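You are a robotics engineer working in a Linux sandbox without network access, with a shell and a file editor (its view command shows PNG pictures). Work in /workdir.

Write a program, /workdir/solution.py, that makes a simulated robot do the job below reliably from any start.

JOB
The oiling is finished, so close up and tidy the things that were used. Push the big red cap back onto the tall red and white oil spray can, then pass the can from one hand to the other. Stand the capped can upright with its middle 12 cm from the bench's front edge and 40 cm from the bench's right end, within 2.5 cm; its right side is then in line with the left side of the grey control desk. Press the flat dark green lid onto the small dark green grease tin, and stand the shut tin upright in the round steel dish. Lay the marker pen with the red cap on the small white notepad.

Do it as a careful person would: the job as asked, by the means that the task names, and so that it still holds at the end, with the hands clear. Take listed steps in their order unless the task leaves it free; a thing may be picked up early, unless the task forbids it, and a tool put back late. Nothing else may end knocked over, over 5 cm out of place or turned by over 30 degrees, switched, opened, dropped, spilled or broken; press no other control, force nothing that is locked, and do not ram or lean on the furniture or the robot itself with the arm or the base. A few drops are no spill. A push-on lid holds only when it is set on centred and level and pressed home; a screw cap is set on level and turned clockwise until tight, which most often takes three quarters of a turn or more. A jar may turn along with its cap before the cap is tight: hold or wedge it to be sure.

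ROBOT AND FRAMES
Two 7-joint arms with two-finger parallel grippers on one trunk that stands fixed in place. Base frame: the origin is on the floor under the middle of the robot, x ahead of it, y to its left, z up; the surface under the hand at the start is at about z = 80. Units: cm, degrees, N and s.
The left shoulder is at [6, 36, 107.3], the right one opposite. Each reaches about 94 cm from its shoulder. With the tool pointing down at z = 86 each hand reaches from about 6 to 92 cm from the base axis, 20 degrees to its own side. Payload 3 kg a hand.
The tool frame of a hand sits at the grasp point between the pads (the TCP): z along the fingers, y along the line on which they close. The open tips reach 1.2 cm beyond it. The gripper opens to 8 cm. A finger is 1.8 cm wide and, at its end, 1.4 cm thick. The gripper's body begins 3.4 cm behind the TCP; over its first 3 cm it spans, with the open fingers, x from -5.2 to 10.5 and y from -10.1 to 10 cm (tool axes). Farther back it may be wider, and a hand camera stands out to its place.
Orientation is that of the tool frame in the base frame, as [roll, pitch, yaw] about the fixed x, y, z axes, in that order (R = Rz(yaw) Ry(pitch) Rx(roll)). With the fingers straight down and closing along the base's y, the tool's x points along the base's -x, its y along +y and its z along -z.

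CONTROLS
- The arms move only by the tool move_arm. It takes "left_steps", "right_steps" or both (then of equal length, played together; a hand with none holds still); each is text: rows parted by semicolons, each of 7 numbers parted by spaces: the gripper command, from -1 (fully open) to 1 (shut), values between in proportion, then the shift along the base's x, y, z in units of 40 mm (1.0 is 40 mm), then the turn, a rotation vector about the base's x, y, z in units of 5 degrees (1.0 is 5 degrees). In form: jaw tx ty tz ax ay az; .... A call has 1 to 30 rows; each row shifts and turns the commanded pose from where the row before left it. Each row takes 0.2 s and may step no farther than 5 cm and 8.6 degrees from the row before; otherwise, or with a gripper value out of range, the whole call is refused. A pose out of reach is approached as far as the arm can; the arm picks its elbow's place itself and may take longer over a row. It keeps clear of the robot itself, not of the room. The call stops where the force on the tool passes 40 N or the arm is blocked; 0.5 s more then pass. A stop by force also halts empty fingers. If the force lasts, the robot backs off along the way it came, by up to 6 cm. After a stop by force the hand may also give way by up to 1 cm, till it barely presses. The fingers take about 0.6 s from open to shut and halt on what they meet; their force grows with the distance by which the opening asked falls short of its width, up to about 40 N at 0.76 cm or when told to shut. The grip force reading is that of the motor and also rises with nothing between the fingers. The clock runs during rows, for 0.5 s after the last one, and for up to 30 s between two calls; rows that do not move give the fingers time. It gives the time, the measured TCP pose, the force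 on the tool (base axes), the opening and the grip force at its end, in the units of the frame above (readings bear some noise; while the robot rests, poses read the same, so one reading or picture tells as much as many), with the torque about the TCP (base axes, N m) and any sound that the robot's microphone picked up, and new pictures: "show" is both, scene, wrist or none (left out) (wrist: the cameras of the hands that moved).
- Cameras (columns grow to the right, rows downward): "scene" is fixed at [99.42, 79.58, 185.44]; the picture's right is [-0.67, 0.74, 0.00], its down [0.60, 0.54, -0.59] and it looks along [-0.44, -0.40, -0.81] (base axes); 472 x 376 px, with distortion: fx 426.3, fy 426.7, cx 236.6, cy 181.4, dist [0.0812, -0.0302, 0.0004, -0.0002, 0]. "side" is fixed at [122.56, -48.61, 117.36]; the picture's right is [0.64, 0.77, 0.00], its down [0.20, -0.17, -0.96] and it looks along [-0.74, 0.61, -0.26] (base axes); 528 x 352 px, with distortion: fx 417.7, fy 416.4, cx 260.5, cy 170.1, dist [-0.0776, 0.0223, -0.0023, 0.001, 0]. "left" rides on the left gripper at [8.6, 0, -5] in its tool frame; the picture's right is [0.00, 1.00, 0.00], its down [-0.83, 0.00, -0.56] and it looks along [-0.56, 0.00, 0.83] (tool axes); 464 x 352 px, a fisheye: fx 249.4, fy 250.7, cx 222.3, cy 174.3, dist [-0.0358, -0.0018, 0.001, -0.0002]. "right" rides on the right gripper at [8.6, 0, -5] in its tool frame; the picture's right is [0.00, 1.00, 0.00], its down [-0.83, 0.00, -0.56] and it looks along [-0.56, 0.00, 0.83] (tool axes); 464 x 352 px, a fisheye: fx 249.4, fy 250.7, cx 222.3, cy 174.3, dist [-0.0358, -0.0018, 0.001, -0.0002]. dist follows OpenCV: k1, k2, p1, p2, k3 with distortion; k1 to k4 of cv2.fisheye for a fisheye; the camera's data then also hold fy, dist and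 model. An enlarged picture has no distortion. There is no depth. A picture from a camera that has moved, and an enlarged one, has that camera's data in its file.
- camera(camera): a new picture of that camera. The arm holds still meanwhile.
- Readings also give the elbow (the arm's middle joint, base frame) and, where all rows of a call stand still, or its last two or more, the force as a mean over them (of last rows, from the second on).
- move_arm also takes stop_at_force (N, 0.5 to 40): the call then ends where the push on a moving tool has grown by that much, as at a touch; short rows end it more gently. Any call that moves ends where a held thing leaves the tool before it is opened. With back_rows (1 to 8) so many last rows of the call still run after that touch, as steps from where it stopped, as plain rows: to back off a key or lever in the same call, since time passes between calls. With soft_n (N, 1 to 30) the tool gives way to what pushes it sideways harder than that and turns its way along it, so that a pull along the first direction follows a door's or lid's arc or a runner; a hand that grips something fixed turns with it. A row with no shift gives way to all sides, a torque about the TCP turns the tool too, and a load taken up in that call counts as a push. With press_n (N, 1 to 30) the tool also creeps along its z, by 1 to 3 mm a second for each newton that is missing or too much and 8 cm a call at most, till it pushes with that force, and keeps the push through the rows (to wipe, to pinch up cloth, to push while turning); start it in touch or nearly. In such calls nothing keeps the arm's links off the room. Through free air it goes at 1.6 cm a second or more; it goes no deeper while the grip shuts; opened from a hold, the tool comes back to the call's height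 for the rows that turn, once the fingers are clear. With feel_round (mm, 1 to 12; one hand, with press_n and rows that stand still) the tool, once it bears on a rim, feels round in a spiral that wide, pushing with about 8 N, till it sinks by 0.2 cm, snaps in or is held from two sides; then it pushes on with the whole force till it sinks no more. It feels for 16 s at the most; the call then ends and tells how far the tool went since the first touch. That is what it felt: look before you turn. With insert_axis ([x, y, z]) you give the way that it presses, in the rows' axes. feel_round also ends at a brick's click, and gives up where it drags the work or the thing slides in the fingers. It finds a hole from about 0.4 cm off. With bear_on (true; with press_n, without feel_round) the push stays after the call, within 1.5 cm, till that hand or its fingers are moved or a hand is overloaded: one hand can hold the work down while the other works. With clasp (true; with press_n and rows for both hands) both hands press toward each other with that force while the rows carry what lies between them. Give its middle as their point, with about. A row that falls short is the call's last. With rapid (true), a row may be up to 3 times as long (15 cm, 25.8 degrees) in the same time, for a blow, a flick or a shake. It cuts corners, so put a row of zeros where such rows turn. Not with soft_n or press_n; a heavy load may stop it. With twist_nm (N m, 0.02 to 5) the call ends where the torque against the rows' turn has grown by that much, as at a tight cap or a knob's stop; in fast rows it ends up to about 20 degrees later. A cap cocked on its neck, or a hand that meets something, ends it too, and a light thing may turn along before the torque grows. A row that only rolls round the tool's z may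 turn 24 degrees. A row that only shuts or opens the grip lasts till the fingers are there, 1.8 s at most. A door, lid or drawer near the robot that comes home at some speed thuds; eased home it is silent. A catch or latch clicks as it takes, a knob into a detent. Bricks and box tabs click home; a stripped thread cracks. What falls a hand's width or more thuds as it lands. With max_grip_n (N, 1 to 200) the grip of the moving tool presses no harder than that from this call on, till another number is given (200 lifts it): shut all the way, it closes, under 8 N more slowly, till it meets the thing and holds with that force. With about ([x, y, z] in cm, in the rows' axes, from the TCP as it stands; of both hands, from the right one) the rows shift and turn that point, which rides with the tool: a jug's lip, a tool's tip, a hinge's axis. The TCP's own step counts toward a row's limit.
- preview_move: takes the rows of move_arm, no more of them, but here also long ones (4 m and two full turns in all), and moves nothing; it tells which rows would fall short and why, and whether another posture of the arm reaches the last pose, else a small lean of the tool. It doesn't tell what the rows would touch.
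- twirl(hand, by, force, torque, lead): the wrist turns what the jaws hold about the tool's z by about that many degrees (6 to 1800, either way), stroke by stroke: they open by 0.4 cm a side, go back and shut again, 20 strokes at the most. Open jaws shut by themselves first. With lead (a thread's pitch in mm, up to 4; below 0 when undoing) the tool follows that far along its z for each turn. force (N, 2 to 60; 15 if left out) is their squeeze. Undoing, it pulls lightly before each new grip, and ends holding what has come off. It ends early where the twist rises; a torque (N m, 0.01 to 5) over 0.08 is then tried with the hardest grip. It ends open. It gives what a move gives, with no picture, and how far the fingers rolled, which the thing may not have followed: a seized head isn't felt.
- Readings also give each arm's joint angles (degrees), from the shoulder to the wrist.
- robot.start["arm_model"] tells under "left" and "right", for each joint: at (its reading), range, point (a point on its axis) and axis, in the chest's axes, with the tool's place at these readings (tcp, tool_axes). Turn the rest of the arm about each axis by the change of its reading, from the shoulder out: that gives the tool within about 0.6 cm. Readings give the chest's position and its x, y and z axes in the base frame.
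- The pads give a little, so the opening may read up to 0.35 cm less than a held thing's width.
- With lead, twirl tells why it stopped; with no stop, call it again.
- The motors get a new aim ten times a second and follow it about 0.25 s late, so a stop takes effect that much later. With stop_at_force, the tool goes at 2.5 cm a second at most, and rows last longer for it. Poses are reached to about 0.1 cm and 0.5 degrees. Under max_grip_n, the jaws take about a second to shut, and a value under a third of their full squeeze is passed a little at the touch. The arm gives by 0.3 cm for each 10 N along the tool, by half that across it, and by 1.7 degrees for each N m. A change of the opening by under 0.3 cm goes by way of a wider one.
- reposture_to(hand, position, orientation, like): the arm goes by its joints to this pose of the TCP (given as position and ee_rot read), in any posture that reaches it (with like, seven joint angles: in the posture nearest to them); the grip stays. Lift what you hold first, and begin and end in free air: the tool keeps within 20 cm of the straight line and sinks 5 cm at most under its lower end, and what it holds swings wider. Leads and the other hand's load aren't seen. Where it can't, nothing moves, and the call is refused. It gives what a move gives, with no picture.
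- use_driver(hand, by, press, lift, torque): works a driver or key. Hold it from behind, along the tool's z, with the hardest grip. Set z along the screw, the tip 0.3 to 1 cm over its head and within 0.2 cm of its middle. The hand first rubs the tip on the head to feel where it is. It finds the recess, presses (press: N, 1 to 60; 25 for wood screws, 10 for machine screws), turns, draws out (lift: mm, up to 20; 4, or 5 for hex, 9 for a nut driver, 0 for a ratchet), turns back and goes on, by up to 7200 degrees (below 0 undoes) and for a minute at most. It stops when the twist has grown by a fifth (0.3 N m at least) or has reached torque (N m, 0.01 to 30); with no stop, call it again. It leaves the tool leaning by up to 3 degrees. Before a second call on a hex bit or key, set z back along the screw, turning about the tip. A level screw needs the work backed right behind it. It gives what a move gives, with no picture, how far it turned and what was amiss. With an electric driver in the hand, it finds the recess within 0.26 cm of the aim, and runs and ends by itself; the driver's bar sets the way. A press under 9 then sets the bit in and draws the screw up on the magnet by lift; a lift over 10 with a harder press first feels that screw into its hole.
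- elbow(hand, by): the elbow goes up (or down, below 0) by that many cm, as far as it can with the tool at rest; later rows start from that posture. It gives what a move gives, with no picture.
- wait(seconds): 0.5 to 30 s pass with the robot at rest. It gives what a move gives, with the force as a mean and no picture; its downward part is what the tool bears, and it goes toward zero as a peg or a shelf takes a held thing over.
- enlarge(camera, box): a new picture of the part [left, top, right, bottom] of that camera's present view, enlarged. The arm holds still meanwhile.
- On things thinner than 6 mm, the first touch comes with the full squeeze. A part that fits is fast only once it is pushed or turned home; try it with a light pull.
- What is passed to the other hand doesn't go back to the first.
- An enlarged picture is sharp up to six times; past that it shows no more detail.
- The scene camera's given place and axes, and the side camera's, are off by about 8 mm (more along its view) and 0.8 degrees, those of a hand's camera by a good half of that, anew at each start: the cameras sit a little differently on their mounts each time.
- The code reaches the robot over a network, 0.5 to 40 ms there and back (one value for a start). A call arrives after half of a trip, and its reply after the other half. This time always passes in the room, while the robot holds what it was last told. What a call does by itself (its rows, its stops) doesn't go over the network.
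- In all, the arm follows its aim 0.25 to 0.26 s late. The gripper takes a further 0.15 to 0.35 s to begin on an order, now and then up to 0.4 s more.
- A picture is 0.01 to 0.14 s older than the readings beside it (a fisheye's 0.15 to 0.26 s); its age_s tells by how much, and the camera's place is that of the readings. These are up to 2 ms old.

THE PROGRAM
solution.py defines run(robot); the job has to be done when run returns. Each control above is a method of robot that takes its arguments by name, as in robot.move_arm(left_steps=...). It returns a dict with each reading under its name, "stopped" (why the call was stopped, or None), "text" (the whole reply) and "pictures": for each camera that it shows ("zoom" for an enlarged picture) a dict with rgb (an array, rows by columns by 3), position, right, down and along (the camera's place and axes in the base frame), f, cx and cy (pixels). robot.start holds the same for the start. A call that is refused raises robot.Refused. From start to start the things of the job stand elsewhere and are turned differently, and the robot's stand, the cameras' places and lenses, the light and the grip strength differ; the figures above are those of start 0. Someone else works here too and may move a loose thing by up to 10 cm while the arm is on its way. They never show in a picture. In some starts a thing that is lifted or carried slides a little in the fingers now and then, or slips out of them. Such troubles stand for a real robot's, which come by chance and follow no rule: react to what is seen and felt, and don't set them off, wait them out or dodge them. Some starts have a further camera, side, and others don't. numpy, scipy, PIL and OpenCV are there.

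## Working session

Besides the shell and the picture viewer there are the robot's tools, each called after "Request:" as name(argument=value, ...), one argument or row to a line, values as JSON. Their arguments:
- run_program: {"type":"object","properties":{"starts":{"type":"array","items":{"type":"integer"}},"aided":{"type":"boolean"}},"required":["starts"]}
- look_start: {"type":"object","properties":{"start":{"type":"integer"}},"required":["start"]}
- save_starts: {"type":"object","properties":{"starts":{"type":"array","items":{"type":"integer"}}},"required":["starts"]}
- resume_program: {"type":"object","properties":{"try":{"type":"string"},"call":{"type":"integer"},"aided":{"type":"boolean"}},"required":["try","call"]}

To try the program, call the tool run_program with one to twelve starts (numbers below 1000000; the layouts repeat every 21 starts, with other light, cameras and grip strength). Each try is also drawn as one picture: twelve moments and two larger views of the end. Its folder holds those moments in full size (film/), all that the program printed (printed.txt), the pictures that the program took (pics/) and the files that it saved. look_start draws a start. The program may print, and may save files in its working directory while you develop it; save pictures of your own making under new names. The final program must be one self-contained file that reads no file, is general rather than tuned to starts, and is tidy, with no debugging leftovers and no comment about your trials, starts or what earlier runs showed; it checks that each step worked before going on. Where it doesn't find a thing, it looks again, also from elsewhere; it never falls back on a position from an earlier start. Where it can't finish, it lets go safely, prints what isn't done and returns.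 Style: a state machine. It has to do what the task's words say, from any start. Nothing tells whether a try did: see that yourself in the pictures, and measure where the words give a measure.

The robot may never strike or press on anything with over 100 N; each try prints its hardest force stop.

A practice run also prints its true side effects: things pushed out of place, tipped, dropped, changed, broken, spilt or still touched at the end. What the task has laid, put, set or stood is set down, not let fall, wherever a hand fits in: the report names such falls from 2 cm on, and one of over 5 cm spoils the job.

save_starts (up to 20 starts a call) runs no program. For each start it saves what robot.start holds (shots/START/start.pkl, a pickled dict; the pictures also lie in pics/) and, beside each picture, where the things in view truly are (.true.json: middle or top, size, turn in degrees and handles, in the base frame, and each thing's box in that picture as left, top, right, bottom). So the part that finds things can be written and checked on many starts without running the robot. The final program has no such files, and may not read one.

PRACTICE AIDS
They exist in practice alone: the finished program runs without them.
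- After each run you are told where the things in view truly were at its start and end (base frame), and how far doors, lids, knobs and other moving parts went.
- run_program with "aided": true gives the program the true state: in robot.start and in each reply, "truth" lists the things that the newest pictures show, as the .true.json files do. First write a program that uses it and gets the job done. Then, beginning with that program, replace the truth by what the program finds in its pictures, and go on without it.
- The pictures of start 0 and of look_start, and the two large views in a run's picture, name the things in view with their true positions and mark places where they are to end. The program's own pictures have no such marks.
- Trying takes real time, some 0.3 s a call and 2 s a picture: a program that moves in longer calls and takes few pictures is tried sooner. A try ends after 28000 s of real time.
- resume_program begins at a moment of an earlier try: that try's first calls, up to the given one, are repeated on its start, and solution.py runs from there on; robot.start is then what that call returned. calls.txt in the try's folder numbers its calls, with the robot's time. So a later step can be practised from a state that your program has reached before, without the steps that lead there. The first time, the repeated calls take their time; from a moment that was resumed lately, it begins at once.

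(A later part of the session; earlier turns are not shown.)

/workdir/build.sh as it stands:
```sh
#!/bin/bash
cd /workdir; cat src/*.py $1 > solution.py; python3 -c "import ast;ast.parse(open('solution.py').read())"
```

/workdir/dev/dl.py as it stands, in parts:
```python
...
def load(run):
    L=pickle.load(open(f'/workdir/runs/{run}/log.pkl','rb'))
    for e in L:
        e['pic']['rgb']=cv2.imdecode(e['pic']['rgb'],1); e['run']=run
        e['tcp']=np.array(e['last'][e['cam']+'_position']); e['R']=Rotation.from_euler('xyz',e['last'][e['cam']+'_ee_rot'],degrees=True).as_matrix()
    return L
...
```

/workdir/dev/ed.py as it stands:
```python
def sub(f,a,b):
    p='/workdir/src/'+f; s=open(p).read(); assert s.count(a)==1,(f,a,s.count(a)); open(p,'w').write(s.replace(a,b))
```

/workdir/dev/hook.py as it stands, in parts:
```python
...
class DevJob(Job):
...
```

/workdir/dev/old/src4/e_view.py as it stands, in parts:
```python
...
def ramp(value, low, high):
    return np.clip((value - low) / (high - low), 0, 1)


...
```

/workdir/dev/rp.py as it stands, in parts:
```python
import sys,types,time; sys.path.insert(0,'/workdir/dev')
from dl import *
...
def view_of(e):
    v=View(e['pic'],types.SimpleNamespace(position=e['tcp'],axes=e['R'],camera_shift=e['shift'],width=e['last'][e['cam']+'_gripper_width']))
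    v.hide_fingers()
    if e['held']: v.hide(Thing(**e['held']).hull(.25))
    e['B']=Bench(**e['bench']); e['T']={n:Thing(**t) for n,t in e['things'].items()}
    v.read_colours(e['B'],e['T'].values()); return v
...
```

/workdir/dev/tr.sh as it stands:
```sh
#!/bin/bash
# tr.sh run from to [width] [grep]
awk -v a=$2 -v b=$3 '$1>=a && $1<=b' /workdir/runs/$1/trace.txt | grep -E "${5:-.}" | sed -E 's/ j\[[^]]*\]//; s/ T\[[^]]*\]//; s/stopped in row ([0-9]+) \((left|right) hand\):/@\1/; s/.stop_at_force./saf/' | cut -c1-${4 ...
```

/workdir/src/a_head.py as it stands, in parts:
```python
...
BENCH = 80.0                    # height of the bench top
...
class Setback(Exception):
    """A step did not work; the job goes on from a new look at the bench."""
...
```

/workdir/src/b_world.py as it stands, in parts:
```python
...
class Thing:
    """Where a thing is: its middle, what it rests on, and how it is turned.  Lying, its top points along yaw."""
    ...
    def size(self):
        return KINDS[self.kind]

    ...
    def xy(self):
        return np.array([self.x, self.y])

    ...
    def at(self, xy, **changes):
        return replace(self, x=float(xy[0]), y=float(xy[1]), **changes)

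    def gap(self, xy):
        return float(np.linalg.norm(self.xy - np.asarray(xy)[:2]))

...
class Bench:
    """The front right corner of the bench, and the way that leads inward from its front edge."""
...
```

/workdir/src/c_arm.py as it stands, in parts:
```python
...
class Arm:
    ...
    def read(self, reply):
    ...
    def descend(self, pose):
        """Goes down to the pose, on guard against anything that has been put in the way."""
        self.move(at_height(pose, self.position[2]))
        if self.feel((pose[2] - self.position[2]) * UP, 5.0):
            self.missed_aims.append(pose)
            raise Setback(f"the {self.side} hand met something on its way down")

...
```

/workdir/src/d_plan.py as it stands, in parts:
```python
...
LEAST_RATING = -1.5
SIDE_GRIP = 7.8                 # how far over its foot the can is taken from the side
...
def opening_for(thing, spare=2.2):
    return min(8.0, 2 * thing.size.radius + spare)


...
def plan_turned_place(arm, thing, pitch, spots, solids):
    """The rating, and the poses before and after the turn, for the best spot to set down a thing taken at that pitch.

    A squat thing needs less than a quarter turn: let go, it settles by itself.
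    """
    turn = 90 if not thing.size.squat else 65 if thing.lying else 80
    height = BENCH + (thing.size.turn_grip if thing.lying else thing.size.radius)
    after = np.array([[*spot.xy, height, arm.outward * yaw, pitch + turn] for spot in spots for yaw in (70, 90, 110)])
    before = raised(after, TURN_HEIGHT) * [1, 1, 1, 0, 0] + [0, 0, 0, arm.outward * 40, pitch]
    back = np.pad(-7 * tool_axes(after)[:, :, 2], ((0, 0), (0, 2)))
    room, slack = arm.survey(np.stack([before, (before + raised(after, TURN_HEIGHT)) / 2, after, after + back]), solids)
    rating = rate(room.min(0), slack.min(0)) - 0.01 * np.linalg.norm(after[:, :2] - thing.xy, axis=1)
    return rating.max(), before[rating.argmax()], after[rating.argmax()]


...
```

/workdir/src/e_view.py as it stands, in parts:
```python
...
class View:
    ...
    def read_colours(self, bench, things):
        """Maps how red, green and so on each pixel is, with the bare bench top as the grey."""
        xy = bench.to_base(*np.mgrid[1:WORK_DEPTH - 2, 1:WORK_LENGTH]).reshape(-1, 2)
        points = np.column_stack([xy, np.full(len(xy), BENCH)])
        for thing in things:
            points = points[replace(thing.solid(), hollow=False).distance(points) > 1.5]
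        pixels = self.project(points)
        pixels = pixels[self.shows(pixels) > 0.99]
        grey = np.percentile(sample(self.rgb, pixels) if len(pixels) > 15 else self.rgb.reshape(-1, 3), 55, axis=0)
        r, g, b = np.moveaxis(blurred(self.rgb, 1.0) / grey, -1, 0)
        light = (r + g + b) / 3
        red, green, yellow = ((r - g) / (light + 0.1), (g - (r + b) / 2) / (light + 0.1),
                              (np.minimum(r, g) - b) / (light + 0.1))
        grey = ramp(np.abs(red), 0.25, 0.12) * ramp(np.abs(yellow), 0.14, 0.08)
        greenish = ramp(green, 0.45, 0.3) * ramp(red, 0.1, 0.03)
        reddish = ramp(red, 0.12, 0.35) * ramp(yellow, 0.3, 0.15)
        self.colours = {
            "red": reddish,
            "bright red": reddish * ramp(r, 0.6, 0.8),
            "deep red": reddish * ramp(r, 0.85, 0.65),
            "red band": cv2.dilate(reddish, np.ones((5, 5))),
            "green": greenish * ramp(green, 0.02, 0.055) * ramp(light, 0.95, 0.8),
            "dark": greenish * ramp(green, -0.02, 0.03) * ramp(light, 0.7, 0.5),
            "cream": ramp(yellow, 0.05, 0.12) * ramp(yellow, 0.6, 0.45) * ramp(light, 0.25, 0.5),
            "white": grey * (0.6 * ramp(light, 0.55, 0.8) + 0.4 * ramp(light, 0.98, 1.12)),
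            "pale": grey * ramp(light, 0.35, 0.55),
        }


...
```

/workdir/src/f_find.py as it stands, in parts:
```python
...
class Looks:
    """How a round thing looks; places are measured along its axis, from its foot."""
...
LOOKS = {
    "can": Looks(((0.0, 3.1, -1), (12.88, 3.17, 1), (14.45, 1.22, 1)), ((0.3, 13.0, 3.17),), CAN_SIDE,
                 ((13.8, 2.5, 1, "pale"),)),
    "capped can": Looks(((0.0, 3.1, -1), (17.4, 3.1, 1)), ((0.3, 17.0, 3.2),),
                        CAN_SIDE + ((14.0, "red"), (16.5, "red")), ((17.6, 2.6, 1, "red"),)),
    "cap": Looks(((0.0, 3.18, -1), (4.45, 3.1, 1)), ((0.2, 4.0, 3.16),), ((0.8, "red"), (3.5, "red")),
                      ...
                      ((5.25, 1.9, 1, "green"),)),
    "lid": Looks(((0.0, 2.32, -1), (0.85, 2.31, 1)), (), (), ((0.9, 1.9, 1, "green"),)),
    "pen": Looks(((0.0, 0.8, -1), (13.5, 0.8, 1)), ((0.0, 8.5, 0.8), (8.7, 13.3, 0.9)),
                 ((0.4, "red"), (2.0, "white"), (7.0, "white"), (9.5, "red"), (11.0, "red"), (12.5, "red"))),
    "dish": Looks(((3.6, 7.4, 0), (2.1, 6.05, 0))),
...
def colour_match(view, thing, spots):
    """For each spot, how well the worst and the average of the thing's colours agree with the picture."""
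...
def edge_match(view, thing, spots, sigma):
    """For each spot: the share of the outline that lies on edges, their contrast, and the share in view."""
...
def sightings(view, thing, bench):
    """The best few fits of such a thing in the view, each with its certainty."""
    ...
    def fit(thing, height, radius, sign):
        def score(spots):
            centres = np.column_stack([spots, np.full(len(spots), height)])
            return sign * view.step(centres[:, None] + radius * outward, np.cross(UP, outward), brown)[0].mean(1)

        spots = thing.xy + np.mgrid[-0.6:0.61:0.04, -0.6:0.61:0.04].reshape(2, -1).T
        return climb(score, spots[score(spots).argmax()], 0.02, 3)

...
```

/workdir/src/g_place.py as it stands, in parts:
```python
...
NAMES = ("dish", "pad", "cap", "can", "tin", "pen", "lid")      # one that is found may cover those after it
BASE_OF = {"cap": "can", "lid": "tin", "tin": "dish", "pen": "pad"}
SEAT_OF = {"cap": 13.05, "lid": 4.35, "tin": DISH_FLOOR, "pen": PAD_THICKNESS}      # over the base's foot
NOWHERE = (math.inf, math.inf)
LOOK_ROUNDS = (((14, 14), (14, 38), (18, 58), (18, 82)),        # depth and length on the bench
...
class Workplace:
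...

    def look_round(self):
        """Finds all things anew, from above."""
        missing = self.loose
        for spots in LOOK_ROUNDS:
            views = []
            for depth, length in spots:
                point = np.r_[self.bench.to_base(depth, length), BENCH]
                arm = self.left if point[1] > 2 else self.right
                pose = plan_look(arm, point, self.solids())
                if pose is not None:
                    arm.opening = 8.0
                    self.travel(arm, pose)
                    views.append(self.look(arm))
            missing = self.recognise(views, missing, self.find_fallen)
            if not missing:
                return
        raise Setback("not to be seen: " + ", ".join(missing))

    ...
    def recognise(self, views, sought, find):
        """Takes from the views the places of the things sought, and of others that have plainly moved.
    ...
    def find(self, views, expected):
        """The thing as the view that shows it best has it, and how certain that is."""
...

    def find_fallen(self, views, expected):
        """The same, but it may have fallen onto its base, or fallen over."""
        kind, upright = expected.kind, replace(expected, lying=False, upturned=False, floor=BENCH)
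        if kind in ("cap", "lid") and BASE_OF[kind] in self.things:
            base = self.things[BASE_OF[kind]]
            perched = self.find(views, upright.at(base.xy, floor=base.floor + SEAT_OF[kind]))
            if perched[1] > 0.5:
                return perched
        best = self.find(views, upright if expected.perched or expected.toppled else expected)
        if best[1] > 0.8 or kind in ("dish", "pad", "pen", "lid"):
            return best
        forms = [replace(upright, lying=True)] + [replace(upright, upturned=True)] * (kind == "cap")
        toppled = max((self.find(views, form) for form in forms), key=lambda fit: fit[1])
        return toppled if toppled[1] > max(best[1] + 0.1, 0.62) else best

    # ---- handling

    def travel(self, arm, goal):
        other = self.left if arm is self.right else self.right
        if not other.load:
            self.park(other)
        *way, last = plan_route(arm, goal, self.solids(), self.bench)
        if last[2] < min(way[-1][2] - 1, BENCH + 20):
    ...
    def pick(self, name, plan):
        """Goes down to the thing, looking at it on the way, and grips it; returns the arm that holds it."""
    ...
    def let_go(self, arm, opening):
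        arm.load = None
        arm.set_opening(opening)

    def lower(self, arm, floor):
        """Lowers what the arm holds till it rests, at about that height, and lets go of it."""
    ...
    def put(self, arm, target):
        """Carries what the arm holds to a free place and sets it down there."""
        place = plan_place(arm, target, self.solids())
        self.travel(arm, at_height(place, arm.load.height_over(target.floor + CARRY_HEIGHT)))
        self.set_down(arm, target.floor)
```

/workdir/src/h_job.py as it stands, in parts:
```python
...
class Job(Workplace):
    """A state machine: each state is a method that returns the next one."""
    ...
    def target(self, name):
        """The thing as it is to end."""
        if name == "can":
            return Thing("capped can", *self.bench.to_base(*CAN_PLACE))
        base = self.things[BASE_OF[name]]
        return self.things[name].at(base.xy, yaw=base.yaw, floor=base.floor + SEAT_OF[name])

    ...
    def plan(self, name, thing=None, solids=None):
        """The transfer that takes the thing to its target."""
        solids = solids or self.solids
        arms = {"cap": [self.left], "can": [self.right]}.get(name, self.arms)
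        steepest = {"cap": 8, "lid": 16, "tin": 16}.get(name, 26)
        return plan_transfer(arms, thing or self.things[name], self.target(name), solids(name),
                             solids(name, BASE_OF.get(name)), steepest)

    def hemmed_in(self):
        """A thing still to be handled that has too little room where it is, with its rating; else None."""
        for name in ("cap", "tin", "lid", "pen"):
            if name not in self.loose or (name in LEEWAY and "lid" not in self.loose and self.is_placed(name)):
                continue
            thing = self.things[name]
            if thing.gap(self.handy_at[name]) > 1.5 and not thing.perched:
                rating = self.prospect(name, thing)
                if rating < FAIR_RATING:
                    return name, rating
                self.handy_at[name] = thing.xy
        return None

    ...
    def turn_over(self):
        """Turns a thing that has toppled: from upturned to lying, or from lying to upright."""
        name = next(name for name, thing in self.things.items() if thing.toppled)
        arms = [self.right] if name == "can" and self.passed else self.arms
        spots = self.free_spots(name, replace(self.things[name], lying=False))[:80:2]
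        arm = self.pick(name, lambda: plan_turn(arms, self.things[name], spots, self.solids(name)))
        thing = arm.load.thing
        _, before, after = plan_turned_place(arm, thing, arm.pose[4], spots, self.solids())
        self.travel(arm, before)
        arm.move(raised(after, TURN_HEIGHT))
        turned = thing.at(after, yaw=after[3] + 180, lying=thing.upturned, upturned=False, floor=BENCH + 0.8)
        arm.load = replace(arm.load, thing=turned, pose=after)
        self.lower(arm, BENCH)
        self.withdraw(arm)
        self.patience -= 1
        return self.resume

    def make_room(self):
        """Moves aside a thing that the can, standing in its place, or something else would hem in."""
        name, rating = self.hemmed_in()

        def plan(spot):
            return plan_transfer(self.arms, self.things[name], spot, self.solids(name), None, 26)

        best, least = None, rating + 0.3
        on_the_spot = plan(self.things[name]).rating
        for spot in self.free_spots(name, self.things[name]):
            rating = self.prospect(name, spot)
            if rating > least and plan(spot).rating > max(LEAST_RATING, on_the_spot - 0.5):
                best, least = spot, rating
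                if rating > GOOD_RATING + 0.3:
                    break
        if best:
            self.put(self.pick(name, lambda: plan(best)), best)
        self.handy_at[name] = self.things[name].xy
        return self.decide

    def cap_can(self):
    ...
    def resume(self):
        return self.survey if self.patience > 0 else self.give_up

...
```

```bash
cd /workdir; python3 - <<'E'
exec(open('/workdir/dev/ed.py').read())
sub('g_place.py','''NOWHERE = (math.inf''','''PERCH_OF = {"cap": 13.05, "lid": 4.85}          # the same, for one that has fallen onto its base
NOWHERE = (math.inf''')
sub('g_place.py','''            missing = self.recognise(views, missing, self.find_fallen)
''','''            self.note_perched(views)
            missing = self.recognise(views, missing, self.find_fallen)
''')
sub('g_place.py','''    def find_fallen(self, views, expected):
        """The same, but it may have fallen onto its base, or fallen over."""
        kind, upright = expected.kind, replace(expected, lying=False, upturned=False, floor=BENCH)
        if kind in ("cap", "lid") and BASE_OF[kind] in self.things:
            base = self.things[BASE_OF[kind]]
            perched = self.find(views, upright.at(base.xy, floor=base.floor + SEAT_OF[kind]))
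            if perched[1] > 0.5:
                return perched
        best = self.find(views, upright if expected.perched or expected.toppled else expected)
        if best[1] > 0.8 or kind in ("dish", "pad", "pen", "lid"):
            return best
        forms = [replace(upright, lying=True)] + [replace(upright, upturned=True)] * (kind == "cap")
        toppled = max((self.find(views, form) for form in forms), key=lambda fit: fit[1])
        return toppled if toppled[1] > max(best[1] + 0.1, 0.62) else best
''','''    def find_fallen(self, views, expected):
        """The same, but it may have fallen off its base, or fallen over."""
        kind, upright = expected.kind, replace(expected, lying=False, upturned=False, floor=BENCH)
        best = self.find(views, upright if expected.toppled else expected)
        if expected.perched and best[1] < 0.5:
            best = self.find(views, upright)
        if best[1] > 0.8 or best[0].perched or kind in ("dish", "pad", "pen"):
            return best
        forms = ([replace(upright, lying=True)] * (kind != "lid")
                 + [replace(upright, upturned=True)] * (kind in ("cap", "lid")))
        toppled = max((self.find(views, form) for form in forms), key=lambda fit: fit[1])
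        return toppled if toppled[1] > max(best[1] + 0.1, 0.62) else best

    def note_perched(self, views):
        """Notes a cap or lid that has fallen onto its base, which can then not be told by its own looks."""
        for name, height in PERCH_OF.items():
            base = self.things.get(BASE_OF[name])
            if base and name in self.loose and not base.toppled:
                perched, certainty = self.find(views, Thing(name, base.x, base.y, floor=base.floor + height))
                if certainty > 0.5:
                    self.things[name] = perched
''')
sub('f_find.py','''    "lid": Looks(((0.0, 2.32, -1), (0.85, 2.31, 1)), (), (), ((0.9, 1.9, 1, "green"),)),
''','''    "lid": Looks(((0.0, 2.32, -1), (0.85, 2.31, 1)), (), (),
                 ((0.9, 1.9, 1, "green"), (0.4, 0.8, -1, "pale"), (0.0, 2.25, -1, "dark band"))),
''')
sub('e_view.py','''            "cream":''','''            "dark band": cv2.dilate(ramp(light, 0.8, 0.6), np.ones((5, 5))),
            "cream":''')
E
cat > /tmp/t.py <<'E'
import sys; sys.path.insert(0,'/workdir/dev')
from rp import *
np.set_printoptions(precision=2,suppress=True,linewidth=200)
for run,lo,hi in (('035_start3',141,192),('035_start3',15,35),('035_start7',15,35),('035_start20',15,35),('035_start16',15,35)):
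  print(run,lo)
  for e in load(run):
    if lo<=e['n']<=hi and e['tag'].endswith('look_round'):
        v=view_of(e); c=e['truth'].get('lid',{}).get('centre')
        F=sightings(v,Thing('lid',0,0,upturned=True),e['B'])
        print(' ',e['n'],c,[(f[0].xy,round(f[1],2)) for f in F], c and (colour_match(v,Thing('lid',0,0,upturned=True),np.array([[c[0],c[1],0]])),np.ravel(edge_match(v,Thing('lid',0,0,upturned=True),np.array([[c[0],c[1],0]]),.8))))
E
python3 /tmp/t.py
```

```text
035_start3 141
  147 None [(array([63.27, -7.98]), 0.91)] None
  150 [63.3, -7.7, 80.5] [(array([47.96, 15.52]), 0.33), (array([42.04, -2.26]), 0.26), (array([46.98, 17.54]), 0.22)] (array([0.12]), array([0.27, 0.16, 1.  ]))
  154 [63.3, -7.7, 80.5] [(array([63.17, -7.53]), 0.92)] (array([0.97]), array([0.94, 0.34, 1.  ]))
  157 None [(array([41.81, 30.59]), 0.24), (array([41.74,  1.21]), 0.18), (array([41.8 , 33.96]), 0.19)] None
  161 [63.3, -7.7, 80.5] [(array([63.34, -7.92]), 0.57), (array([ 41.8 , -13.89]), 0.29), (array([ 41.86, -16.09]), 0.27)] (array([0.95]), array([0.51, 0.24, 1.  ]))
  164 [63.3, -7.7, 80.5] [(array([63.39, -7.82]), 0.93)] (array([0.98]), array([0.95, 0.26, 1.  ]))
  168 [63.3, -7.7, 80.5] [(array([63.02, -7.48]), 0.92)] (array([0.97]), array([0.92, 0.37, 1.  ]))
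  171 None [(array([41.81, 41.36]), 0.2), (array([41.82, 43.06]), 0.15), (array([41.81, 45.94]), 0.18)] None
  175 None [(array([56.13, -9.96]), 0.33), (array([63.27, -7.92]), 0.26)] None
  179 [63.3, -7.7, 80.5] [(array([63.37, -7.92]), 0.93)] (array([0.97]), array([0.95, 0.31, 1.  ]))
  183 [63.3, -7.7, 80.5] [(array([63.34, -7.73]), 0.71)] (array([0.96]), array([0.75, 0.29, 1.  ]))
  187 [63.3, -7.7, 80.5] [(array([63.14, -7.45]), 0.93)] (array([0.97]), array([0.93, 0.37, 1.  ]))
  190 None [(array([41.78, 36.66]), 0.27), (array([41.7 ,  8.91]), 0.17), (array([41.87, 39.26]), 0.16)] None
035_start3 15
  15 [67.0, -12.0, 80.5] [(array([ 66.99, -12.23]), 0.89)] (array([0.92]), array([0.92, 0.31, 1.  ]))
  18 [67.0, -12.0, 80.5] [(array([ 66.99, -12.16]), 0.9)] (array([0.94]), array([0.95, 0.26, 1.  ]))
  22 [67.0, -12.0, 80.5] [(array([66.86, 18.32]), 0.38), (array([ 66.74, -11.83]), 0.44), (array([ 41.82, -12.04]), 0.2)] (array([0.45]), array([0.95, 0.32, 1.  ]))
  25 None [(array([41.79, 30.31]), 0.25), (array([69.58, 14.21]), 0.34), (array([73.49, 11.95]), 0.33)] None
035_start7 15
  15 [72.0, -7.0, 80.5] [(array([72.08, -7.04]), 0.81)] (array([0.83]), array([0.96, 0.38, 1.  ]))
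  18 [72.0, -7.0, 80.5] [(array([72.15, -6.99]), 0.87)] (array([0.9]), array([0.96, 0.3 , 1.  ]))
  22 [72.0, -7.0, 80.5] [(array([72.08, -7.09]), 0.53), (array([75.48, 19.41]), 0.32), (array([47.15, 15.66]), 0.2)] (array([0.56]), array([0.98, 0.34, 1.  ]))
  25 None [(array([76.27, 20.96]), 0.41), (array([47.02,  6.06]), 0.19), (array([47.1 , 32.36]), 0.2)] None
035_start20 15
  15 [72.0, -2.0, 80.5] [(array([71.71, -1.74]), 0.78)] (array([0.8]), array([0.91, 0.3 , 1.  ]))
  19 [72.0, -2.0, 80.5] [(array([71.79, -1.71]), 0.86)] (array([0.86]), array([0.93, 0.27, 1.  ]))
  23 [72.0, -2.0, 80.5] [(array([71.99, -2.14]), 0.46), (array([47.09, 19.29]), 0.21), (array([46.89,  5.09]), 0.23)] (array([0.47]), array([0.98, 0.35, 1.  ]))
  26 None [(array([46.99, 35.41]), 0.21), (array([74.74, 26.66]), 0.31), (array([46.86, 20.81]), 0.22)] None
035_start16 15
  15 [77.0, -7.0, 80.5] [(array([77.14, -7.21]), 0.82)] (array([0.84]), array([0.93, 0.29, 1.  ]))
  18 [77.0, -7.0, 80.5] [(array([77.09, -7.28]), 0.84)] (array([0.86]), array([0.95, 0.23, 1.  ]))
  22 [77.0, -7.0, 80.5] [(array([76.79, -6.91]), 0.58), (array([79.68, 23.57]), 0.3), (array([51.92, 15.1 ]), 0.16)] (array([0.53]), array([0.96, 0.31, 1.  ]))
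  25 None [(array([79.43, 24.12]), 0.17), (array([51.86, 20.05]), 0.17), (array([51.83, 22.95]), 0.16)] None
```

```bash
cd /workdir; python3 - <<'E'
exec(open('/workdir/dev/ed.py').read())
sub('f_find.py','''(0.4, 0.8, -1, "pale")''','''(0.6, 1.3, -1, "light")''')
sub('e_view.py','''            "cream":''','''            "light": ramp(light, 0.6, 0.78),
            "cream":''')
E
python3 /tmp/t.py | cut -c1-200
```

```text
035_start3 141
  147 None [(array([63.27, -8.  ]), 0.91)] None
  150 [63.3, -7.7, 80.5] [(array([73.09,  2.1 ]), 0.76), (array([63.37, -7.88]), 0.22)] (array([0.7]), array([0.27, 0.16, 1.  ]))
  154 [63.3, -7.7, 80.5] [(array([63.17, -7.53]), 0.88), (array([72.33, -0.05]), 0.76)] (array([0.87]), array([0.94, 0.34, 1.  ]))
  157 None [(array([72.39, -3.03]), 0.52)] None
  161 [63.3, -7.7, 80.5] [(array([63.34, -7.92]), 0.53)] (array([0.85]), array([0.51, 0.24, 1.  ]))
  164 [63.3, -7.7, 80.5] [(array([63.39, -7.82]), 0.93), (array([71.9 ,  0.52]), 0.78)] (array([0.97]), array([0.95, 0.26, 1.  ]))
  168 [63.3, -7.7, 80.5] [(array([63.02, -7.48]), 0.77)] (array([0.69]), array([0.92, 0.37, 1.  ]))
  171 None [(array([54.74, 16.48]), 0.13), (array([55.1 , 19.11]), 0.14), (array([47.37, 20.26]), 0.15)] None
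  175 None [(array([56.13, -9.96]), 0.19)] None
  179 [63.3, -7.7, 80.5] [(array([63.37, -7.92]), 0.93), (array([71.94,  3.25]), 0.77)] (array([0.96]), array([0.95, 0.31, 1.  ]))
  183 [63.3, -7.7, 80.5] [(array([63.34, -7.75]), 0.71)] (array([0.96]), array([0.75, 0.29, 1.  ]))
  187 [63.3, -7.7, 80.5] [(array([71.58, -1.26]), 0.85), (array([63.14, -7.45]), 0.81)] (array([0.81]), array([0.93, 0.37, 1.  ]))
  190 None [(array([47.69, 20.82]), 0.09), (array([46.49, 25.54]), 0.06), (array([46.72, 19.28]), 0.1)] None
035_start3 15
  15 [67.0, -12.0, 80.5] [(array([ 67.12, -12.22]), 0.14), (array([ 66.99, -12.21]), 0.14), (array([70.36,  0.11]), 0.11)] (array([0.15]), array([0.92, 0.31, 1.  ]))
  18 [67.0, -12.0, 80.5] [(array([73.09,  2.1 ]), 0.77), (array([66.7 , 17.67]), 0.26)] (array([0.2]), array([0.95, 0.26, 1.  ]))
  22 [67.0, -12.0, 80.5] [(array([72.4 , -0.08]), 0.76), (array([66.86, 18.32]), 0.36)] (array([0.15]), array([0.95, 0.32, 1.  ]))
  25 None [(array([72.31, -3.  ]), 0.54)] None
035_start7 15
  15 [72.0, -7.0, 80.5] [(array([ 74.78, -15.81]), 0.26), (array([ 53.38, -23.71]), 0.16), (array([ 74.55, -20.64]), 0.19)] (array([0.18]), array([0.96, 0.38, 1.  ]))
  18 [72.0, -7.0, 80.5] [(array([78.2 ,  5.31]), 0.74)] (array([0.25]), array([0.96, 0.3 , 1.  ]))
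  22 [72.0, -7.0, 80.5] [(array([77.67,  2.89]), 0.63)] (array([0.14]), array([0.98, 0.34, 1.  ]))
  25 None [(array([76.27, 20.96]), 0.46), (array([71.13, 33.36]), 0.09)] None
035_start20 15
  15 [72.0, -2.0, 80.5] [(array([71.96, -1.76]), 0.14), (array([71.71, -1.74]), 0.14), (array([74.86, -9.16]), 0.12)] (array([0.17]), array([0.91, 0.3 , 1.  ]))
  19 [72.0, -2.0, 80.5] [(array([76.61, 18.21]), 0.81)] (array([0.29]), array([0.93, 0.27, 1.  ]))
  23 [72.0, -2.0, 80.5] [(array([76.34, 15.41]), 0.85)] (array([0.14]), array([0.98, 0.35, 1.  ]))
  26 None [(array([76.31, 12.39]), 0.86)] None
035_start16 15
  15 [77.0, -7.0, 80.5] [(array([77.41, -7.23]), 0.19), (array([77.14, -7.21]), 0.17), (array([ 78.7 , -25.48]), 0.16)] (array([0.22]), array([0.93, 0.29, 1.  ]))
  18 [77.0, -7.0, 80.5] [(array([76.85, 12.64]), 0.85)] (array([0.21]), array([0.95, 0.23, 1.  ]))
  22 [77.0, -7.0, 80.5] [(array([77.1 , 11.02]), 0.81)] (array([0.17]), array([0.96, 0.31, 1.  ]))
  25 None [(array([77.21,  8.04]), 0.86)] None
```

```bash
cd /workdir; python3 - <<'E'
exec(open('/workdir/dev/ed.py').read())
sub('e_view.py','''            "light": ramp(light, 0.6, 0.78),
''','')
sub('e_view.py','''            "pale": grey''','''            "light": grey * ramp(light, 0.6, 0.78),
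            "pale": grey''')
sub('d_plan.py','''    A squat thing needs less than a quarter turn: let go, it settles by itself.
    """
    turn = 90 if not thing.size.squat else 65 if thing.lying else 80
    height = BENCH + (thing.size.turn_grip if thing.lying else thing.size.radius)
    after = np.array([[*spot.xy, height, arm.outward * yaw, pitch + turn] for spot in spots for yaw in (70, 90, 110)])
''','''    A squat thing needs less than a quarter turn: let go, it settles by itself.  The flat lid has to be turned past
    its edge, and the hand that holds it so does not get right down to the bench.
    """
    if thing.lying:
        turn, height = 65 if thing.size.squat else 90, thing.size.turn_grip
    else:
        turn, height = (114, SIDE_GRIP) if thing.kind == "lid" else (80, thing.size.radius)
    after = np.array([[*spot.xy, BENCH + height, arm.outward * yaw, pitch + turn]
                      for spot in spots for yaw in (70, 90, 110)])
''')
sub('h_job.py','''        turned = thing.at(after, yaw=after[3] + 180, lying=thing.upturned, upturned=False, floor=BENCH + 0.8)
        arm.load = replace(arm.load, thing=turned, pose=after)
        self.lower(arm, BENCH)
''','''        if name == "lid":
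            arm.descend(after)
            self.let_go(arm, opening_for(thing))
        else:
            turned = thing.at(after, yaw=after[3] + 180, lying=thing.upturned, upturned=False, floor=BENCH + 0.8)
            arm.load = replace(arm.load, thing=turned, pose=after)
            self.lower(arm, BENCH)
''')
sub('h_job.py','''        """Turns a thing that has toppled: from upturned to lying, or from lying to upright."""''','''        """Turns a thing that has toppled toward upright."""''')
sub('h_job.py','''            thing = self.things[name]
            if thing.gap(self.handy_at[name]) > 1.5 and not thing.perched:
''','''            thing = self.things[name]
            if name == "lid" and thing.perched:         # it may sit tilted; on the bench it lies level
                return name, LEAST_RATING
            if thing.gap(self.handy_at[name]) > 1.5 and not thing.perched:
''')
sub('h_job.py','''        if best:
            self.put(self.pick(name, lambda: plan(best)), best)
''','''        if best:
            self.put(self.pick(name, lambda: plan(best)), best)
        elif self.things[name].perched:
            raise Setback(f"there is no room to lay down the {name}")
''')
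E
python3 /tmp/t.py | cut -c1-150 | head -20; ./build.sh dev/hook.py; grep -n "^1[0-9][0-9] \|^14[01]" runs/035_start3/calls.txt | sed -n 38,44p | cut -c1-150; awk '$1>=138 && $1<=146' runs/035_start3/trace.txt | cut -c1-150;  awk '$1>=111 && $1<=120' runs/035_start20/trace.txt | cut -c1-150
```

```text
035_start3 141
  147 None [(array([63.27, -8.  ]), 0.91)] None
  150 [63.3, -7.7, 80.5] [(array([51.55, 14.21]), 0.21), (array([ 69.52, -19.22]), 0.14), (array([47.97, 15.52]), 0.19)] (array([0.12]), array([0.27, 
  154 [63.3, -7.7, 80.5] [(array([63.17, -7.53]), 0.88)] (array([0.87]), array([0.94, 0.34, 1.  ]))
  157 None [(array([48.16, 21.24]), 0.1), (array([51.56, 13.91]), 0.1), (array([41.91, 44.31]), 0.1)] None
  161 [63.3, -7.7, 80.5] [(array([63.34, -7.92]), 0.51)] (array([0.81]), array([0.51, 0.24, 1.  ]))
  164 [63.3, -7.7, 80.5] [(array([63.39, -7.82]), 0.93)] (array([0.97]), array([0.95, 0.26, 1.  ]))
  168 [63.3, -7.7, 80.5] [(array([63.02, -7.48]), 0.77)] (array([0.69]), array([0.92, 0.37, 1.  ]))
  171 None [(array([54.74, 16.48]), 0.13), (array([55.1 , 19.11]), 0.14), (array([47.37, 20.26]), 0.15)] None
  175 None [(array([56.13, -9.96]), 0.19)] None
  179 [63.3, -7.7, 80.5] [(array([63.37, -7.92]), 0.93)] (array([0.96]), array([0.95, 0.31, 1.  ]))
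  183 [63.3, -7.7, 80.5] [(array([63.34, -7.75]), 0.71)] (array([0.96]), array([0.75, 0.29, 1.  ]))
  187 [63.3, -7.7, 80.5] [(array([63.14, -7.45]), 0.81)] (array([0.81]), array([0.93, 0.37, 1.  ]))
  190 None [(array([47.69, 20.82]), 0.09), (array([46.49, 25.54]), 0.06), (array([46.72, 19.28]), 0.1)] None
035_start3 15
  15 [67.0, -12.0, 80.5] [(array([ 67.12, -12.22]), 0.14), (array([ 66.99, -12.21]), 0.14), (array([70.36,  0.11]), 0.11)] (array([0.15]), array([0.92
  18 [67.0, -12.0, 80.5] [(array([ 67.12, -12.15]), 0.22), (array([67.25, 19.14]), 0.2), (array([52.18, 13.94]), 0.2)] (array([0.2]), array([0.95, 0.2
  22 [67.0, -12.0, 80.5] [(array([66.86, 18.32]), 0.36), (array([72.62, 24.12]), 0.28), (array([ 46.3 , -19.81]), 0.14)] (array([0.15]), array([0.95, 
  25 None [(array([73.49, 11.95]), 0.19), (array([69.58, 14.21]), 0.32), (array([67.39, 19.85]), 0.22)] None
035_start7 15
137:137 221.1 s move_arm
138:138 223.0 s move_arm
139:139 224.6 s move_arm
140:140 230.8 s move_arm
141:141 231.5 s move_arm
142:142 232.2 s move_arm
143:143 233.6 s move_arm
138 t223.0 shut_tin/pick/feel/_inj_play r n7 {'stop_at_force': 5.0} -> [66.94, -11.51, 81.47] [180.0, -16.1, 120.2] w6.90 F[-0.9, 0.7, 0.3] T[0.01, -0
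139 t224.6 shut_tin/pick/close/set_opening/_inj_play r n1  -> [66.96, -11.54, 81.48] [180.0, -16.1, 120.2] w4.62 F[-0.2, -0.18, 0.06] T[0.01, 0.02, -0
139   route lid 1.2s (67 -12 h0.0) (67 -12 h0.0) (67 -12 h2.2) (67 -11 h2.2) (67 -11 h14.2) (66 -7 h14.2) (66 -7 h14.2) (69 -4 h14.2) (69 -4 h7.2) (69
140 t230.8 shut_tin/bring/travel/move/_inj_play r n19  -> [66.55, -9.49, 95.75] [-179.8, -16.2, 126.5] w0.00 F[-0.18, 0.04, -0.29] T[-0.01, 0.03, 0.02
141 t231.5 draw_back/draw_back/halt/_inj_play l n1  -> [41.83, 45.93, 110.0] [-180.0, -0.2, -179.9] w7.94 F[-0.02, 0.26, -0.25] T[-0.03, 0.02, 0.01] j
142 t232.2 draw_back/draw_back/halt/_inj_play r n1  -> [66.55, -9.49, 95.75] [-179.8, -16.2, 126.5] w0.00 F[-0.16, 0.07, 0.18] T[0.0, 0.0, -0.04] j[6,
143 t233.6 draw_back/draw_back/set_opening/_inj_play r n1  -> [66.55, -9.49, 95.75] [-179.8, -16.2, 126.5] w1.17 F[0.08, 0.04, 0.01] T[-0.01, 0.0, -0.
144 t235.2 draw_back/draw_back/withdraw/move/_inj_play r n5  -> [67.77, -11.19, 102.91] [-179.8, -16.1, 126.5] w1.17 F[-0.6, 0.1, -0.5] T[0.03, 0.0, -
145 t238.0 survey/_look_round/look_round/travel/move/_inj_play r n10  -> [57.43, -36.11, 113.31] [179.7, -26.0, 180.0] w7.99 F[0.7, 0.1, -0.6] T[0.01,
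146 t238.7 survey/_look_round/look_round/_inj_play r n1  -> [57.5, -36.12, 113.29] [179.8, -26.0, 180.0] w7.99 F[-0.08, 0.36, 0.17] T[-0.02, 0.01, -0.
111 t187.7 shut_tin/bring/travel/move/_inj_play l n3  -> [73.22, 6.03, 86.8] [179.8, 8.2, 66.0] w4.59 F[-0.2, -0.1, -0.6] T[0.01, 0.01, 0.04] j[27, 47
112 t193.6 shut_tin/bring/travel/move/_inj_play l n24  -> [74.72, 15.69, 88.42] [179.8, 8.3, 164.8] w0.00 F[0.27, 0.15, 0.14] T[0.01, -0.01, 0.02] j[4
113 t194.4 draw_back/draw_back/halt/_inj_play l n1  -> [74.71, 15.69, 88.42] [179.8, 8.3, 164.8] w0.00 F[0.02, 0.09, 0.04] T[-0.01, -0.01, 0.04] j[42,
114 t195.5 draw_back/draw_back/set_opening/_inj_play l n1  -> [74.72, 15.69, 88.42] [179.8, 8.3, 164.8] w1.22 F[-0.01, 0.26, 0.0] T[0.0, 0.01, 0.02] j
115 t197.0 draw_back/draw_back/withdraw/move/_inj_play l n5  -> [73.72, 15.88, 95.94] [179.8, 8.3, 164.8] w1.22 F[0.6, 0.1, -0.5] T[0.0, 0.04, -0.01] 
116 t197.7 draw_back/draw_back/halt/_inj_play r n1  -> [41.96, -46.08, 110.06] [-180.0, -0.2, 179.9] w8.00 F[0.07, 0.04, 0.14] T[-0.01, 0.02, -0.04] j
117 t201.4 _look_round/look_round/travel/park/move/_inj_play l n15  -> [41.98, 45.9, 109.89] [-179.8, 0.2, 180.0] w7.99 F[0.8, 0.0, -0.4] T[0.02, -0.0
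118 t204.8 survey/_look_round/look_round/travel/move/_inj_play r n10  -> [62.48, -25.8, 113.49] [179.8, -25.8, 179.8] w8.00 F[0.6, 0.4, -0.1] T[-0.01,
119 t206.2 survey/_look_round/look_round/_inj_play r n1  -> [62.52, -25.73, 113.35] [179.8, -25.8, 179.8] w8.00 F[0.11, -0.13, -0.18] T[-0.03, 0.01, -
120 pic right survey/_look_round/look_round
```

```bash
cd /workdir; cat > dev/mkres.py <<'E'
# mkres.py run call : writes dev/res.py, which restores the job's knowledge at that call (development only)
import pickle,sys
L=[e for e in pickle.load(open(f'/workdir/runs/{sys.argv[1]}/log.pkl','rb')) if e['n']<=int(sys.argv[2])]
e=L[-1]; f=lambda d:{k:(v if isinstance(v,(str,bool)) else float(v)) for k,v in d.items()}
sh={x['cam']:[float(v) for v in x['shift']] for x in L}
open('/workdir/dev/res.py','w').write(f'''
_init=DevJob.__init__
def _res(s,robot):
    _init(s,robot); s.bench=Bench(**{f(e['bench'])}); s.things={{n:Thing(**t) for n,t in { {n:f(t) for n,t in e['things'].items()} }.items()}}
    s.loose=[n for n in NAMES if n in s.things]
    for a in s.arms: a.camera_shift=np.array({sh}[a.side])
    if 'cap' not in s.things and s.things['can'].gap(s.target('can').xy)<1.5: s.passed=True; s.set_at['can']=s.things['can'].xy
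DevJob.__init__=_res
''')
E
python3 dev/mkres.py 035_start3 144; ./build.sh "dev/hook.py dev/res.py"; cat dev/res.py | cut -c1-300
```

```text
_init=DevJob.__init__
def _res(s,robot):
    _init(s,robot); s.bench=Bench(**{'x': 44.1625, 'y': -50.075, 'yaw': 0.3}); s.things={n:Thing(**t) for n,t in {'dish': {'kind': 'dish', 'x': 50.806361246745986, 'y': 18.409672426878675, 'yaw': 0.0, 'lying': False, 'upturned': False, 'floor': 80.0}, 'pad': {'kind': 'pad', 'x': 50.707554884263295, 
    s.loose=[n for n in NAMES if n in s.things]
    for a in s.arms: a.camera_shift=np.array({'right': [-0.031249999999998675, -0.353124999999999, 0.693750000000002], 'left': [0.2406250000000015, 0.11250000000000142, -0.5718749999999991]}[a.side])
    if 'cap' not in s.things and s.things['can'].gap(s.target('can').xy)<1.5: s.passed=True; s.set_at['can']=s.things['can'].xy
DevJob.__init__=_res
```

Request:
resume_program(
  try="035_start3",
  call=144,
  aided=true,
)

```text
start 3: the program ran to its end; ended at 468 s after 135 calls; force stops 0; side effects: none; picture: runs/036_start3/film.png
truly, at the start (base frame, cm): penetrating oil can middle [67.3, 18.7, 88.1], turned -61.0 degrees; front of the bench top [58.2, 30.0, 80.0], turned -90.0 degrees; grease tin middle [70.8, 0.7, 82.5], turned -21.0 degrees; parts dish top [51.0, 18.0, 81.4], turned 102.0 degrees; marker pen middle [67.4, -22.6, 80.9], turned -101.0 degrees; pad of test records middle [50.7, -24.7, 80.4], turned 28.0 degrees; grease tin lid middle [67.0, -12.0, 80.5], turned -90.0 degrees; lid middle [65.0, 30.0, 82.3], turned -90.0 degrees; steel parts dish middle [51.0, 18.0, 82.1], turned 102.0 degrees; tray of finished cylinders middle [79.2, -25.5, 80.6], turned -90.0 degrees; end cap middle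 [81.5, -25.6, 82.9], turned -50.0 degrees; end cap middle [81.7, -20.6, 82.9], turned -90.0 degrees; end cap middle [81.7, -30.6, 82.9], turned -10.0 degrees; finished cylinder middle [81.5, -25.6, 81.5], turned -50.0 degrees; finished cylinder middle [81.7, -20.6, 81.5], turned -90.0 degrees
truly, at the end (base frame, cm): penetrating oil can middle [56.0, -10.2, 88.1], turned -120.0 degrees; front of the bench top [58.2, 30.0, 80.0], turned -90.0 degrees; grease tin middle [50.8, 18.1, 83.9], turned -21.0 degrees; parts dish top [51.0, 18.0, 81.4], turned 102.0 degrees; marker pen middle [50.5, -24.7, 81.7], turned -152.0 degrees; pad of test records middle [50.7, -24.7, 80.4], turned 28.0 degrees; grease tin lid middle [50.8, 18.1, 86.2], turned -148.0 degrees; lid middle [56.0, -10.2, 95.3], turned -135.0 degrees; steel parts dish middle [51.0, 18.0, 82.1], turned 102.0 degrees
truly, parts that move: spring feeder slide slides from 0 (shut) to 66 (open) mm: 0 at the start, 0 to 0 on the way, 0 at the end
   off 24 pen [2.4 9.1] [65.1, -32.1, 80.9] 0
   off 30 pen [2.4 9.1] [65.1, -32.1, 80.9] 0
   off 51 pen [2.4 9.1] [65.1, -32.1, 80.9] 0
   off 57 pen [2.4 9.1] [65.1, -32.1, 80.9] 0
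   off 61 pen [2.4 9.1] [65.1, -32.1, 80.9] 0
   off 67 pen [2.4 9.1] [65.1, -32.1, 80.9] 0
   off 73 pen [2.4 9.1] [65.1, -32.1, 80.9] 0
   off 80 pen [2.4 9.1] [65.1, -32.1, 80.9] 0
lay_pen: the pen is not seen where it was
   at call 80
The job is done.
```

```bash
cd /workdir; dev/tr.sh 036_start3 16 46 190
```

```text
16 t267.0 shut_tin/pick/travel/descend/move r n1  -> [67.1, -10.77, 100.65] [179.6, -16.0, -134.9] w6.88 F[-0.1, -0.3, 0.4]  
17 t272.4 shut_tin/pick/travel/descend/feel r n24 {saf: 5.0} -> [67.14, -10.88, 88.69] [179.6, -16.0, -134.9] w6.88 F[0.4, 0.3, -0.2]  
18 t273.5 shut_tin/pick/travel/descend/feel r n3 {saf: 5.0} -> [67.11, -10.89, 87.19] [179.6, -16.0, -134.9] w6.88 F[0.0, 0.4, 0.2]  
19 t274.2 shut_tin/pick/look_again r n1  -> [67.12, -10.89, 87.2] [179.6, -16.0, -134.9] w6.88 F[-0.32, -0.15, 0.13]  
20 pic right shut_tin/pick/look_again
20   seen lid [0.06 0.02] missing []
21 t275.1 shut_tin/pick/descend/move r n1  -> [67.46, -10.91, 87.02] [179.6, -16.0, -134.9] w6.88 F[-1.3, -0.2, -0.5]  
22 t277.0 shut_tin/pick/descend/feel r n7 {saf: 5.0} -> [67.35, -10.92, 83.65] [179.6, -16.0, -134.9] w6.88 F[1.0, 0.2, 0.4]  
23 t277.7 shut_tin/pick/look_again r n1  -> [67.35, -10.93, 83.68] [179.6, -16.0, -134.9] w6.88 F[-0.25, -0.09, 0.21]  
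24 pic right shut_tin/pick/look_again
24   seen pen [2.39 9.15], lid [ 0.06 -0.  ] missing []
25 t279.7 shut_tin/pick/feel r n7 {saf: 5.0} -> [67.36, -11.02, 81.5] [179.6, -16.0, -134.9] w6.88 F[-0.3, 0.0, 0.7]  
26 t281.4 shut_tin/pick/close/set_opening r n1  -> [67.36, -11.03, 81.48] [179.6, -16.0, -134.9] w4.63 F[-0.15, -0.01, -0.04]  
26   route lid 5.6s (67 -11 h0.0) (67 -11 h0.0) (67 -11 h1.2) (67 -11 h1.2) (67 -11 h12.7) (68 -7 h12.7) (68 -7 h12.7) (69 -6 h12.7) (69 -6 h11.2) (69 -5 h11.2) (69 -5 h7.2) (69 -3 h7.2) (69
27 t292.4 shut_tin/bring/travel/move r n24  -> [68.68, -5.47, 92.52] [179.6, -16.0, 172.8] w4.63 F[-0.8, -0.3, -0.3]  
28 t295.5 shut_tin/bring/travel/move r n13  -> [70.35, 0.99, 88.08] [179.7, -16.1, 165.2] w4.63 F[0.1, 0.0, -0.3]  
29 t296.2 shut_tin/bring/look_again r n1  -> [70.35, 0.98, 88.08] [179.7, -16.1, 165.2] w4.63 F[-0.28, -0.3, 0.34]  
30 pic right shut_tin/bring/look_again held err [-0.14  0.04  0.  ] tilt 0 true off [ 0.5 -0.3]
30   seen tin [-0.   -0.06], pen [2.39 9.15] missing []
31 t297.0 shut_tin/seat_lid/move r n1  -> [70.7, 0.78, 87.27] [179.7, -16.1, 165.2] w4.63 F[0.9, 0.4, 0.2]  
32 t297.8 shut_tin/seat_lid r n1  -> [70.68, 0.8, 87.25] [179.7, -16.1, 165.2] w4.63 F[-0.05, 0.46, -0.11]  
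33 pic right shut_tin/seat_lid held err [-0.07  0.02  0.03] tilt 0 true off [ 0.1 -0.1]
33   offset [ 0.12 -0.1 ]
34 t298.7 shut_tin/seat_lid/creep r n2  -> [70.68, 0.8, 87.25] [179.7, -16.1, 165.2] w4.63 F[0.05, 0.1, 0.16]  
35 t299.5 shut_tin/seat_lid/creep r n1  -> [70.83, 0.71, 87.07] [179.7, -16.1, 165.2] w4.63 F[-0.1, 0.2, 0.4]  
36 t300.2 shut_tin/seat_lid/creep r n1  -> [70.83, 0.63, 86.89] [179.7, -16.1, 165.2] w4.63 F[1.1, -0.8, 0.8]  
37 t300.9 shut_tin/seat_lid/creep r n1  -> [70.85, 0.63, 86.68] [179.7, -16.1, 165.2] w4.63 F[0.3, -0.4, -0.1]  
38 t301.6 shut_tin/seat_lid/creep r n1  -> [70.79, 0.72, 86.45] [179.7, -16.1, 165.2] w4.63 F[0.8, 0.3, -0.9]  
39 t302.3 shut_tin/seat_lid/creep r n1  -> [70.78, 0.73, 86.36] [179.7, -16.1, 165.2] w4.63 F[-0.6, -0.1, 0.6]  
40 t303.1 shut_tin/seat_lid/creep r n1  -> [70.78, 0.74, 86.26] [179.7, -16.1, 165.2] w4.63 F[0.6, 0.1, -0.5]  
41 t303.8 shut_tin/seat_lid/creep r n1  -> [70.83, 0.62, 86.04] [179.7, -16.1, 165.2] w4.63 F[-0.6, 0.8, 0.2]  
42 t304.5 shut_tin/seat_lid/creep r n1  -> [70.77, 0.72, 85.95] [179.7, -16.1, 165.2] w4.63 F[0.0, -0.2, 0.4]  
43 t305.2 shut_tin/seat_lid/creep r n1  -> [70.78, 0.73, 85.92] [179.7, -16.1, 165.2] w4.63 F[0.2, -0.4, 1.0]  
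44 t305.9 shut_tin/seat_lid/creep r n1  -> [70.82, 0.71, 85.92] [179.6, -16.1, 165.3] w4.63 F[-0.9, 0.2, 4.7]  
45 t308.1 shut_tin/seat_lid/press_on r n8 {'press_n': 6} -> [70.82, 0.71, 85.91] [179.6, -16.0, 165.2] w4.63 F[0.06, 0.12, 5.36]  
46 t310.2 shut_tin/seat_lid/press_on r n8 {'press_n': 12} -> [70.82, 0.68, 85.81] [179.5, -16.0, 165.3] w4.63 F[-2.54, -0.24, 10.53]  {'heard': 'snap'}
```

View /workdir/runs/036_start3/film.png

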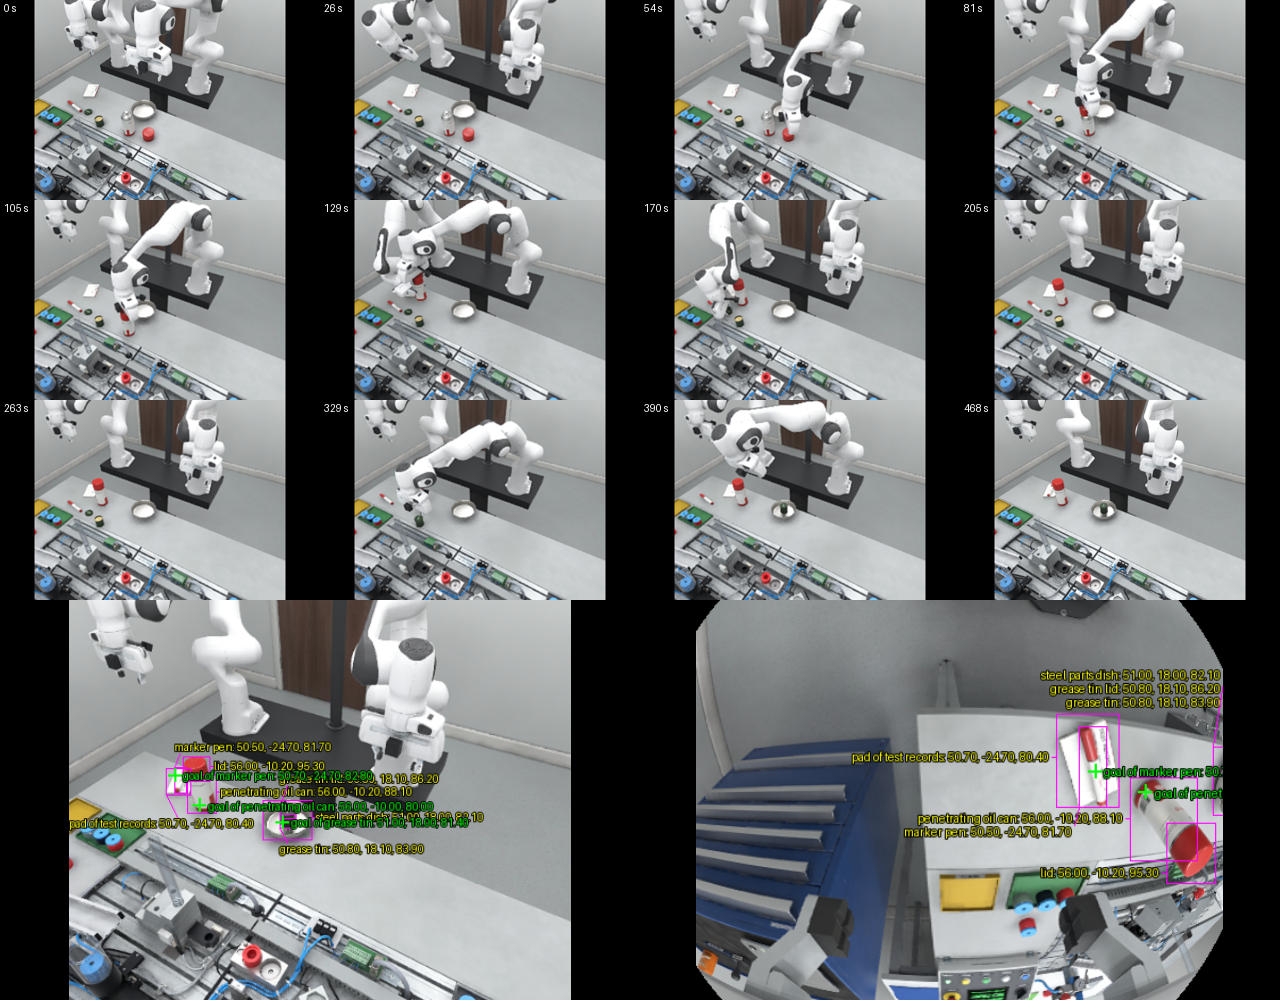

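```bash
cd /workdir; cat > dev/flip.py <<'E'

# flips the lid on purpose, over and over (development only)
_L=LOOKS['lid']
def _decide(s):
    s.k=getattr(s,'k',0)+1; t=s.things['lid']
    print('  decide',s.k,'call',s.robot.n,'lid',t.xy.round(1),'upturned',t.upturned,'true',TRUTH['lid']['centre'],TRUTH['lid']['tilt'])
    if s.k>4: return None
    if not t.upturned:
        LOOKS['lid']=replace(_L,face_colours=((0.0,1.9,-1,'green'),)); s.things['lid']=replace(t,upturned=True)
    return s.turn_over
def _resume(s):
    LOOKS['lid']=_L; return Job.resume(s)
DevJob.decide=_decide; DevJob.resume=_resume
E
./build.sh "dev/hook.py dev/flip.py"
```

```text
(no output)
```

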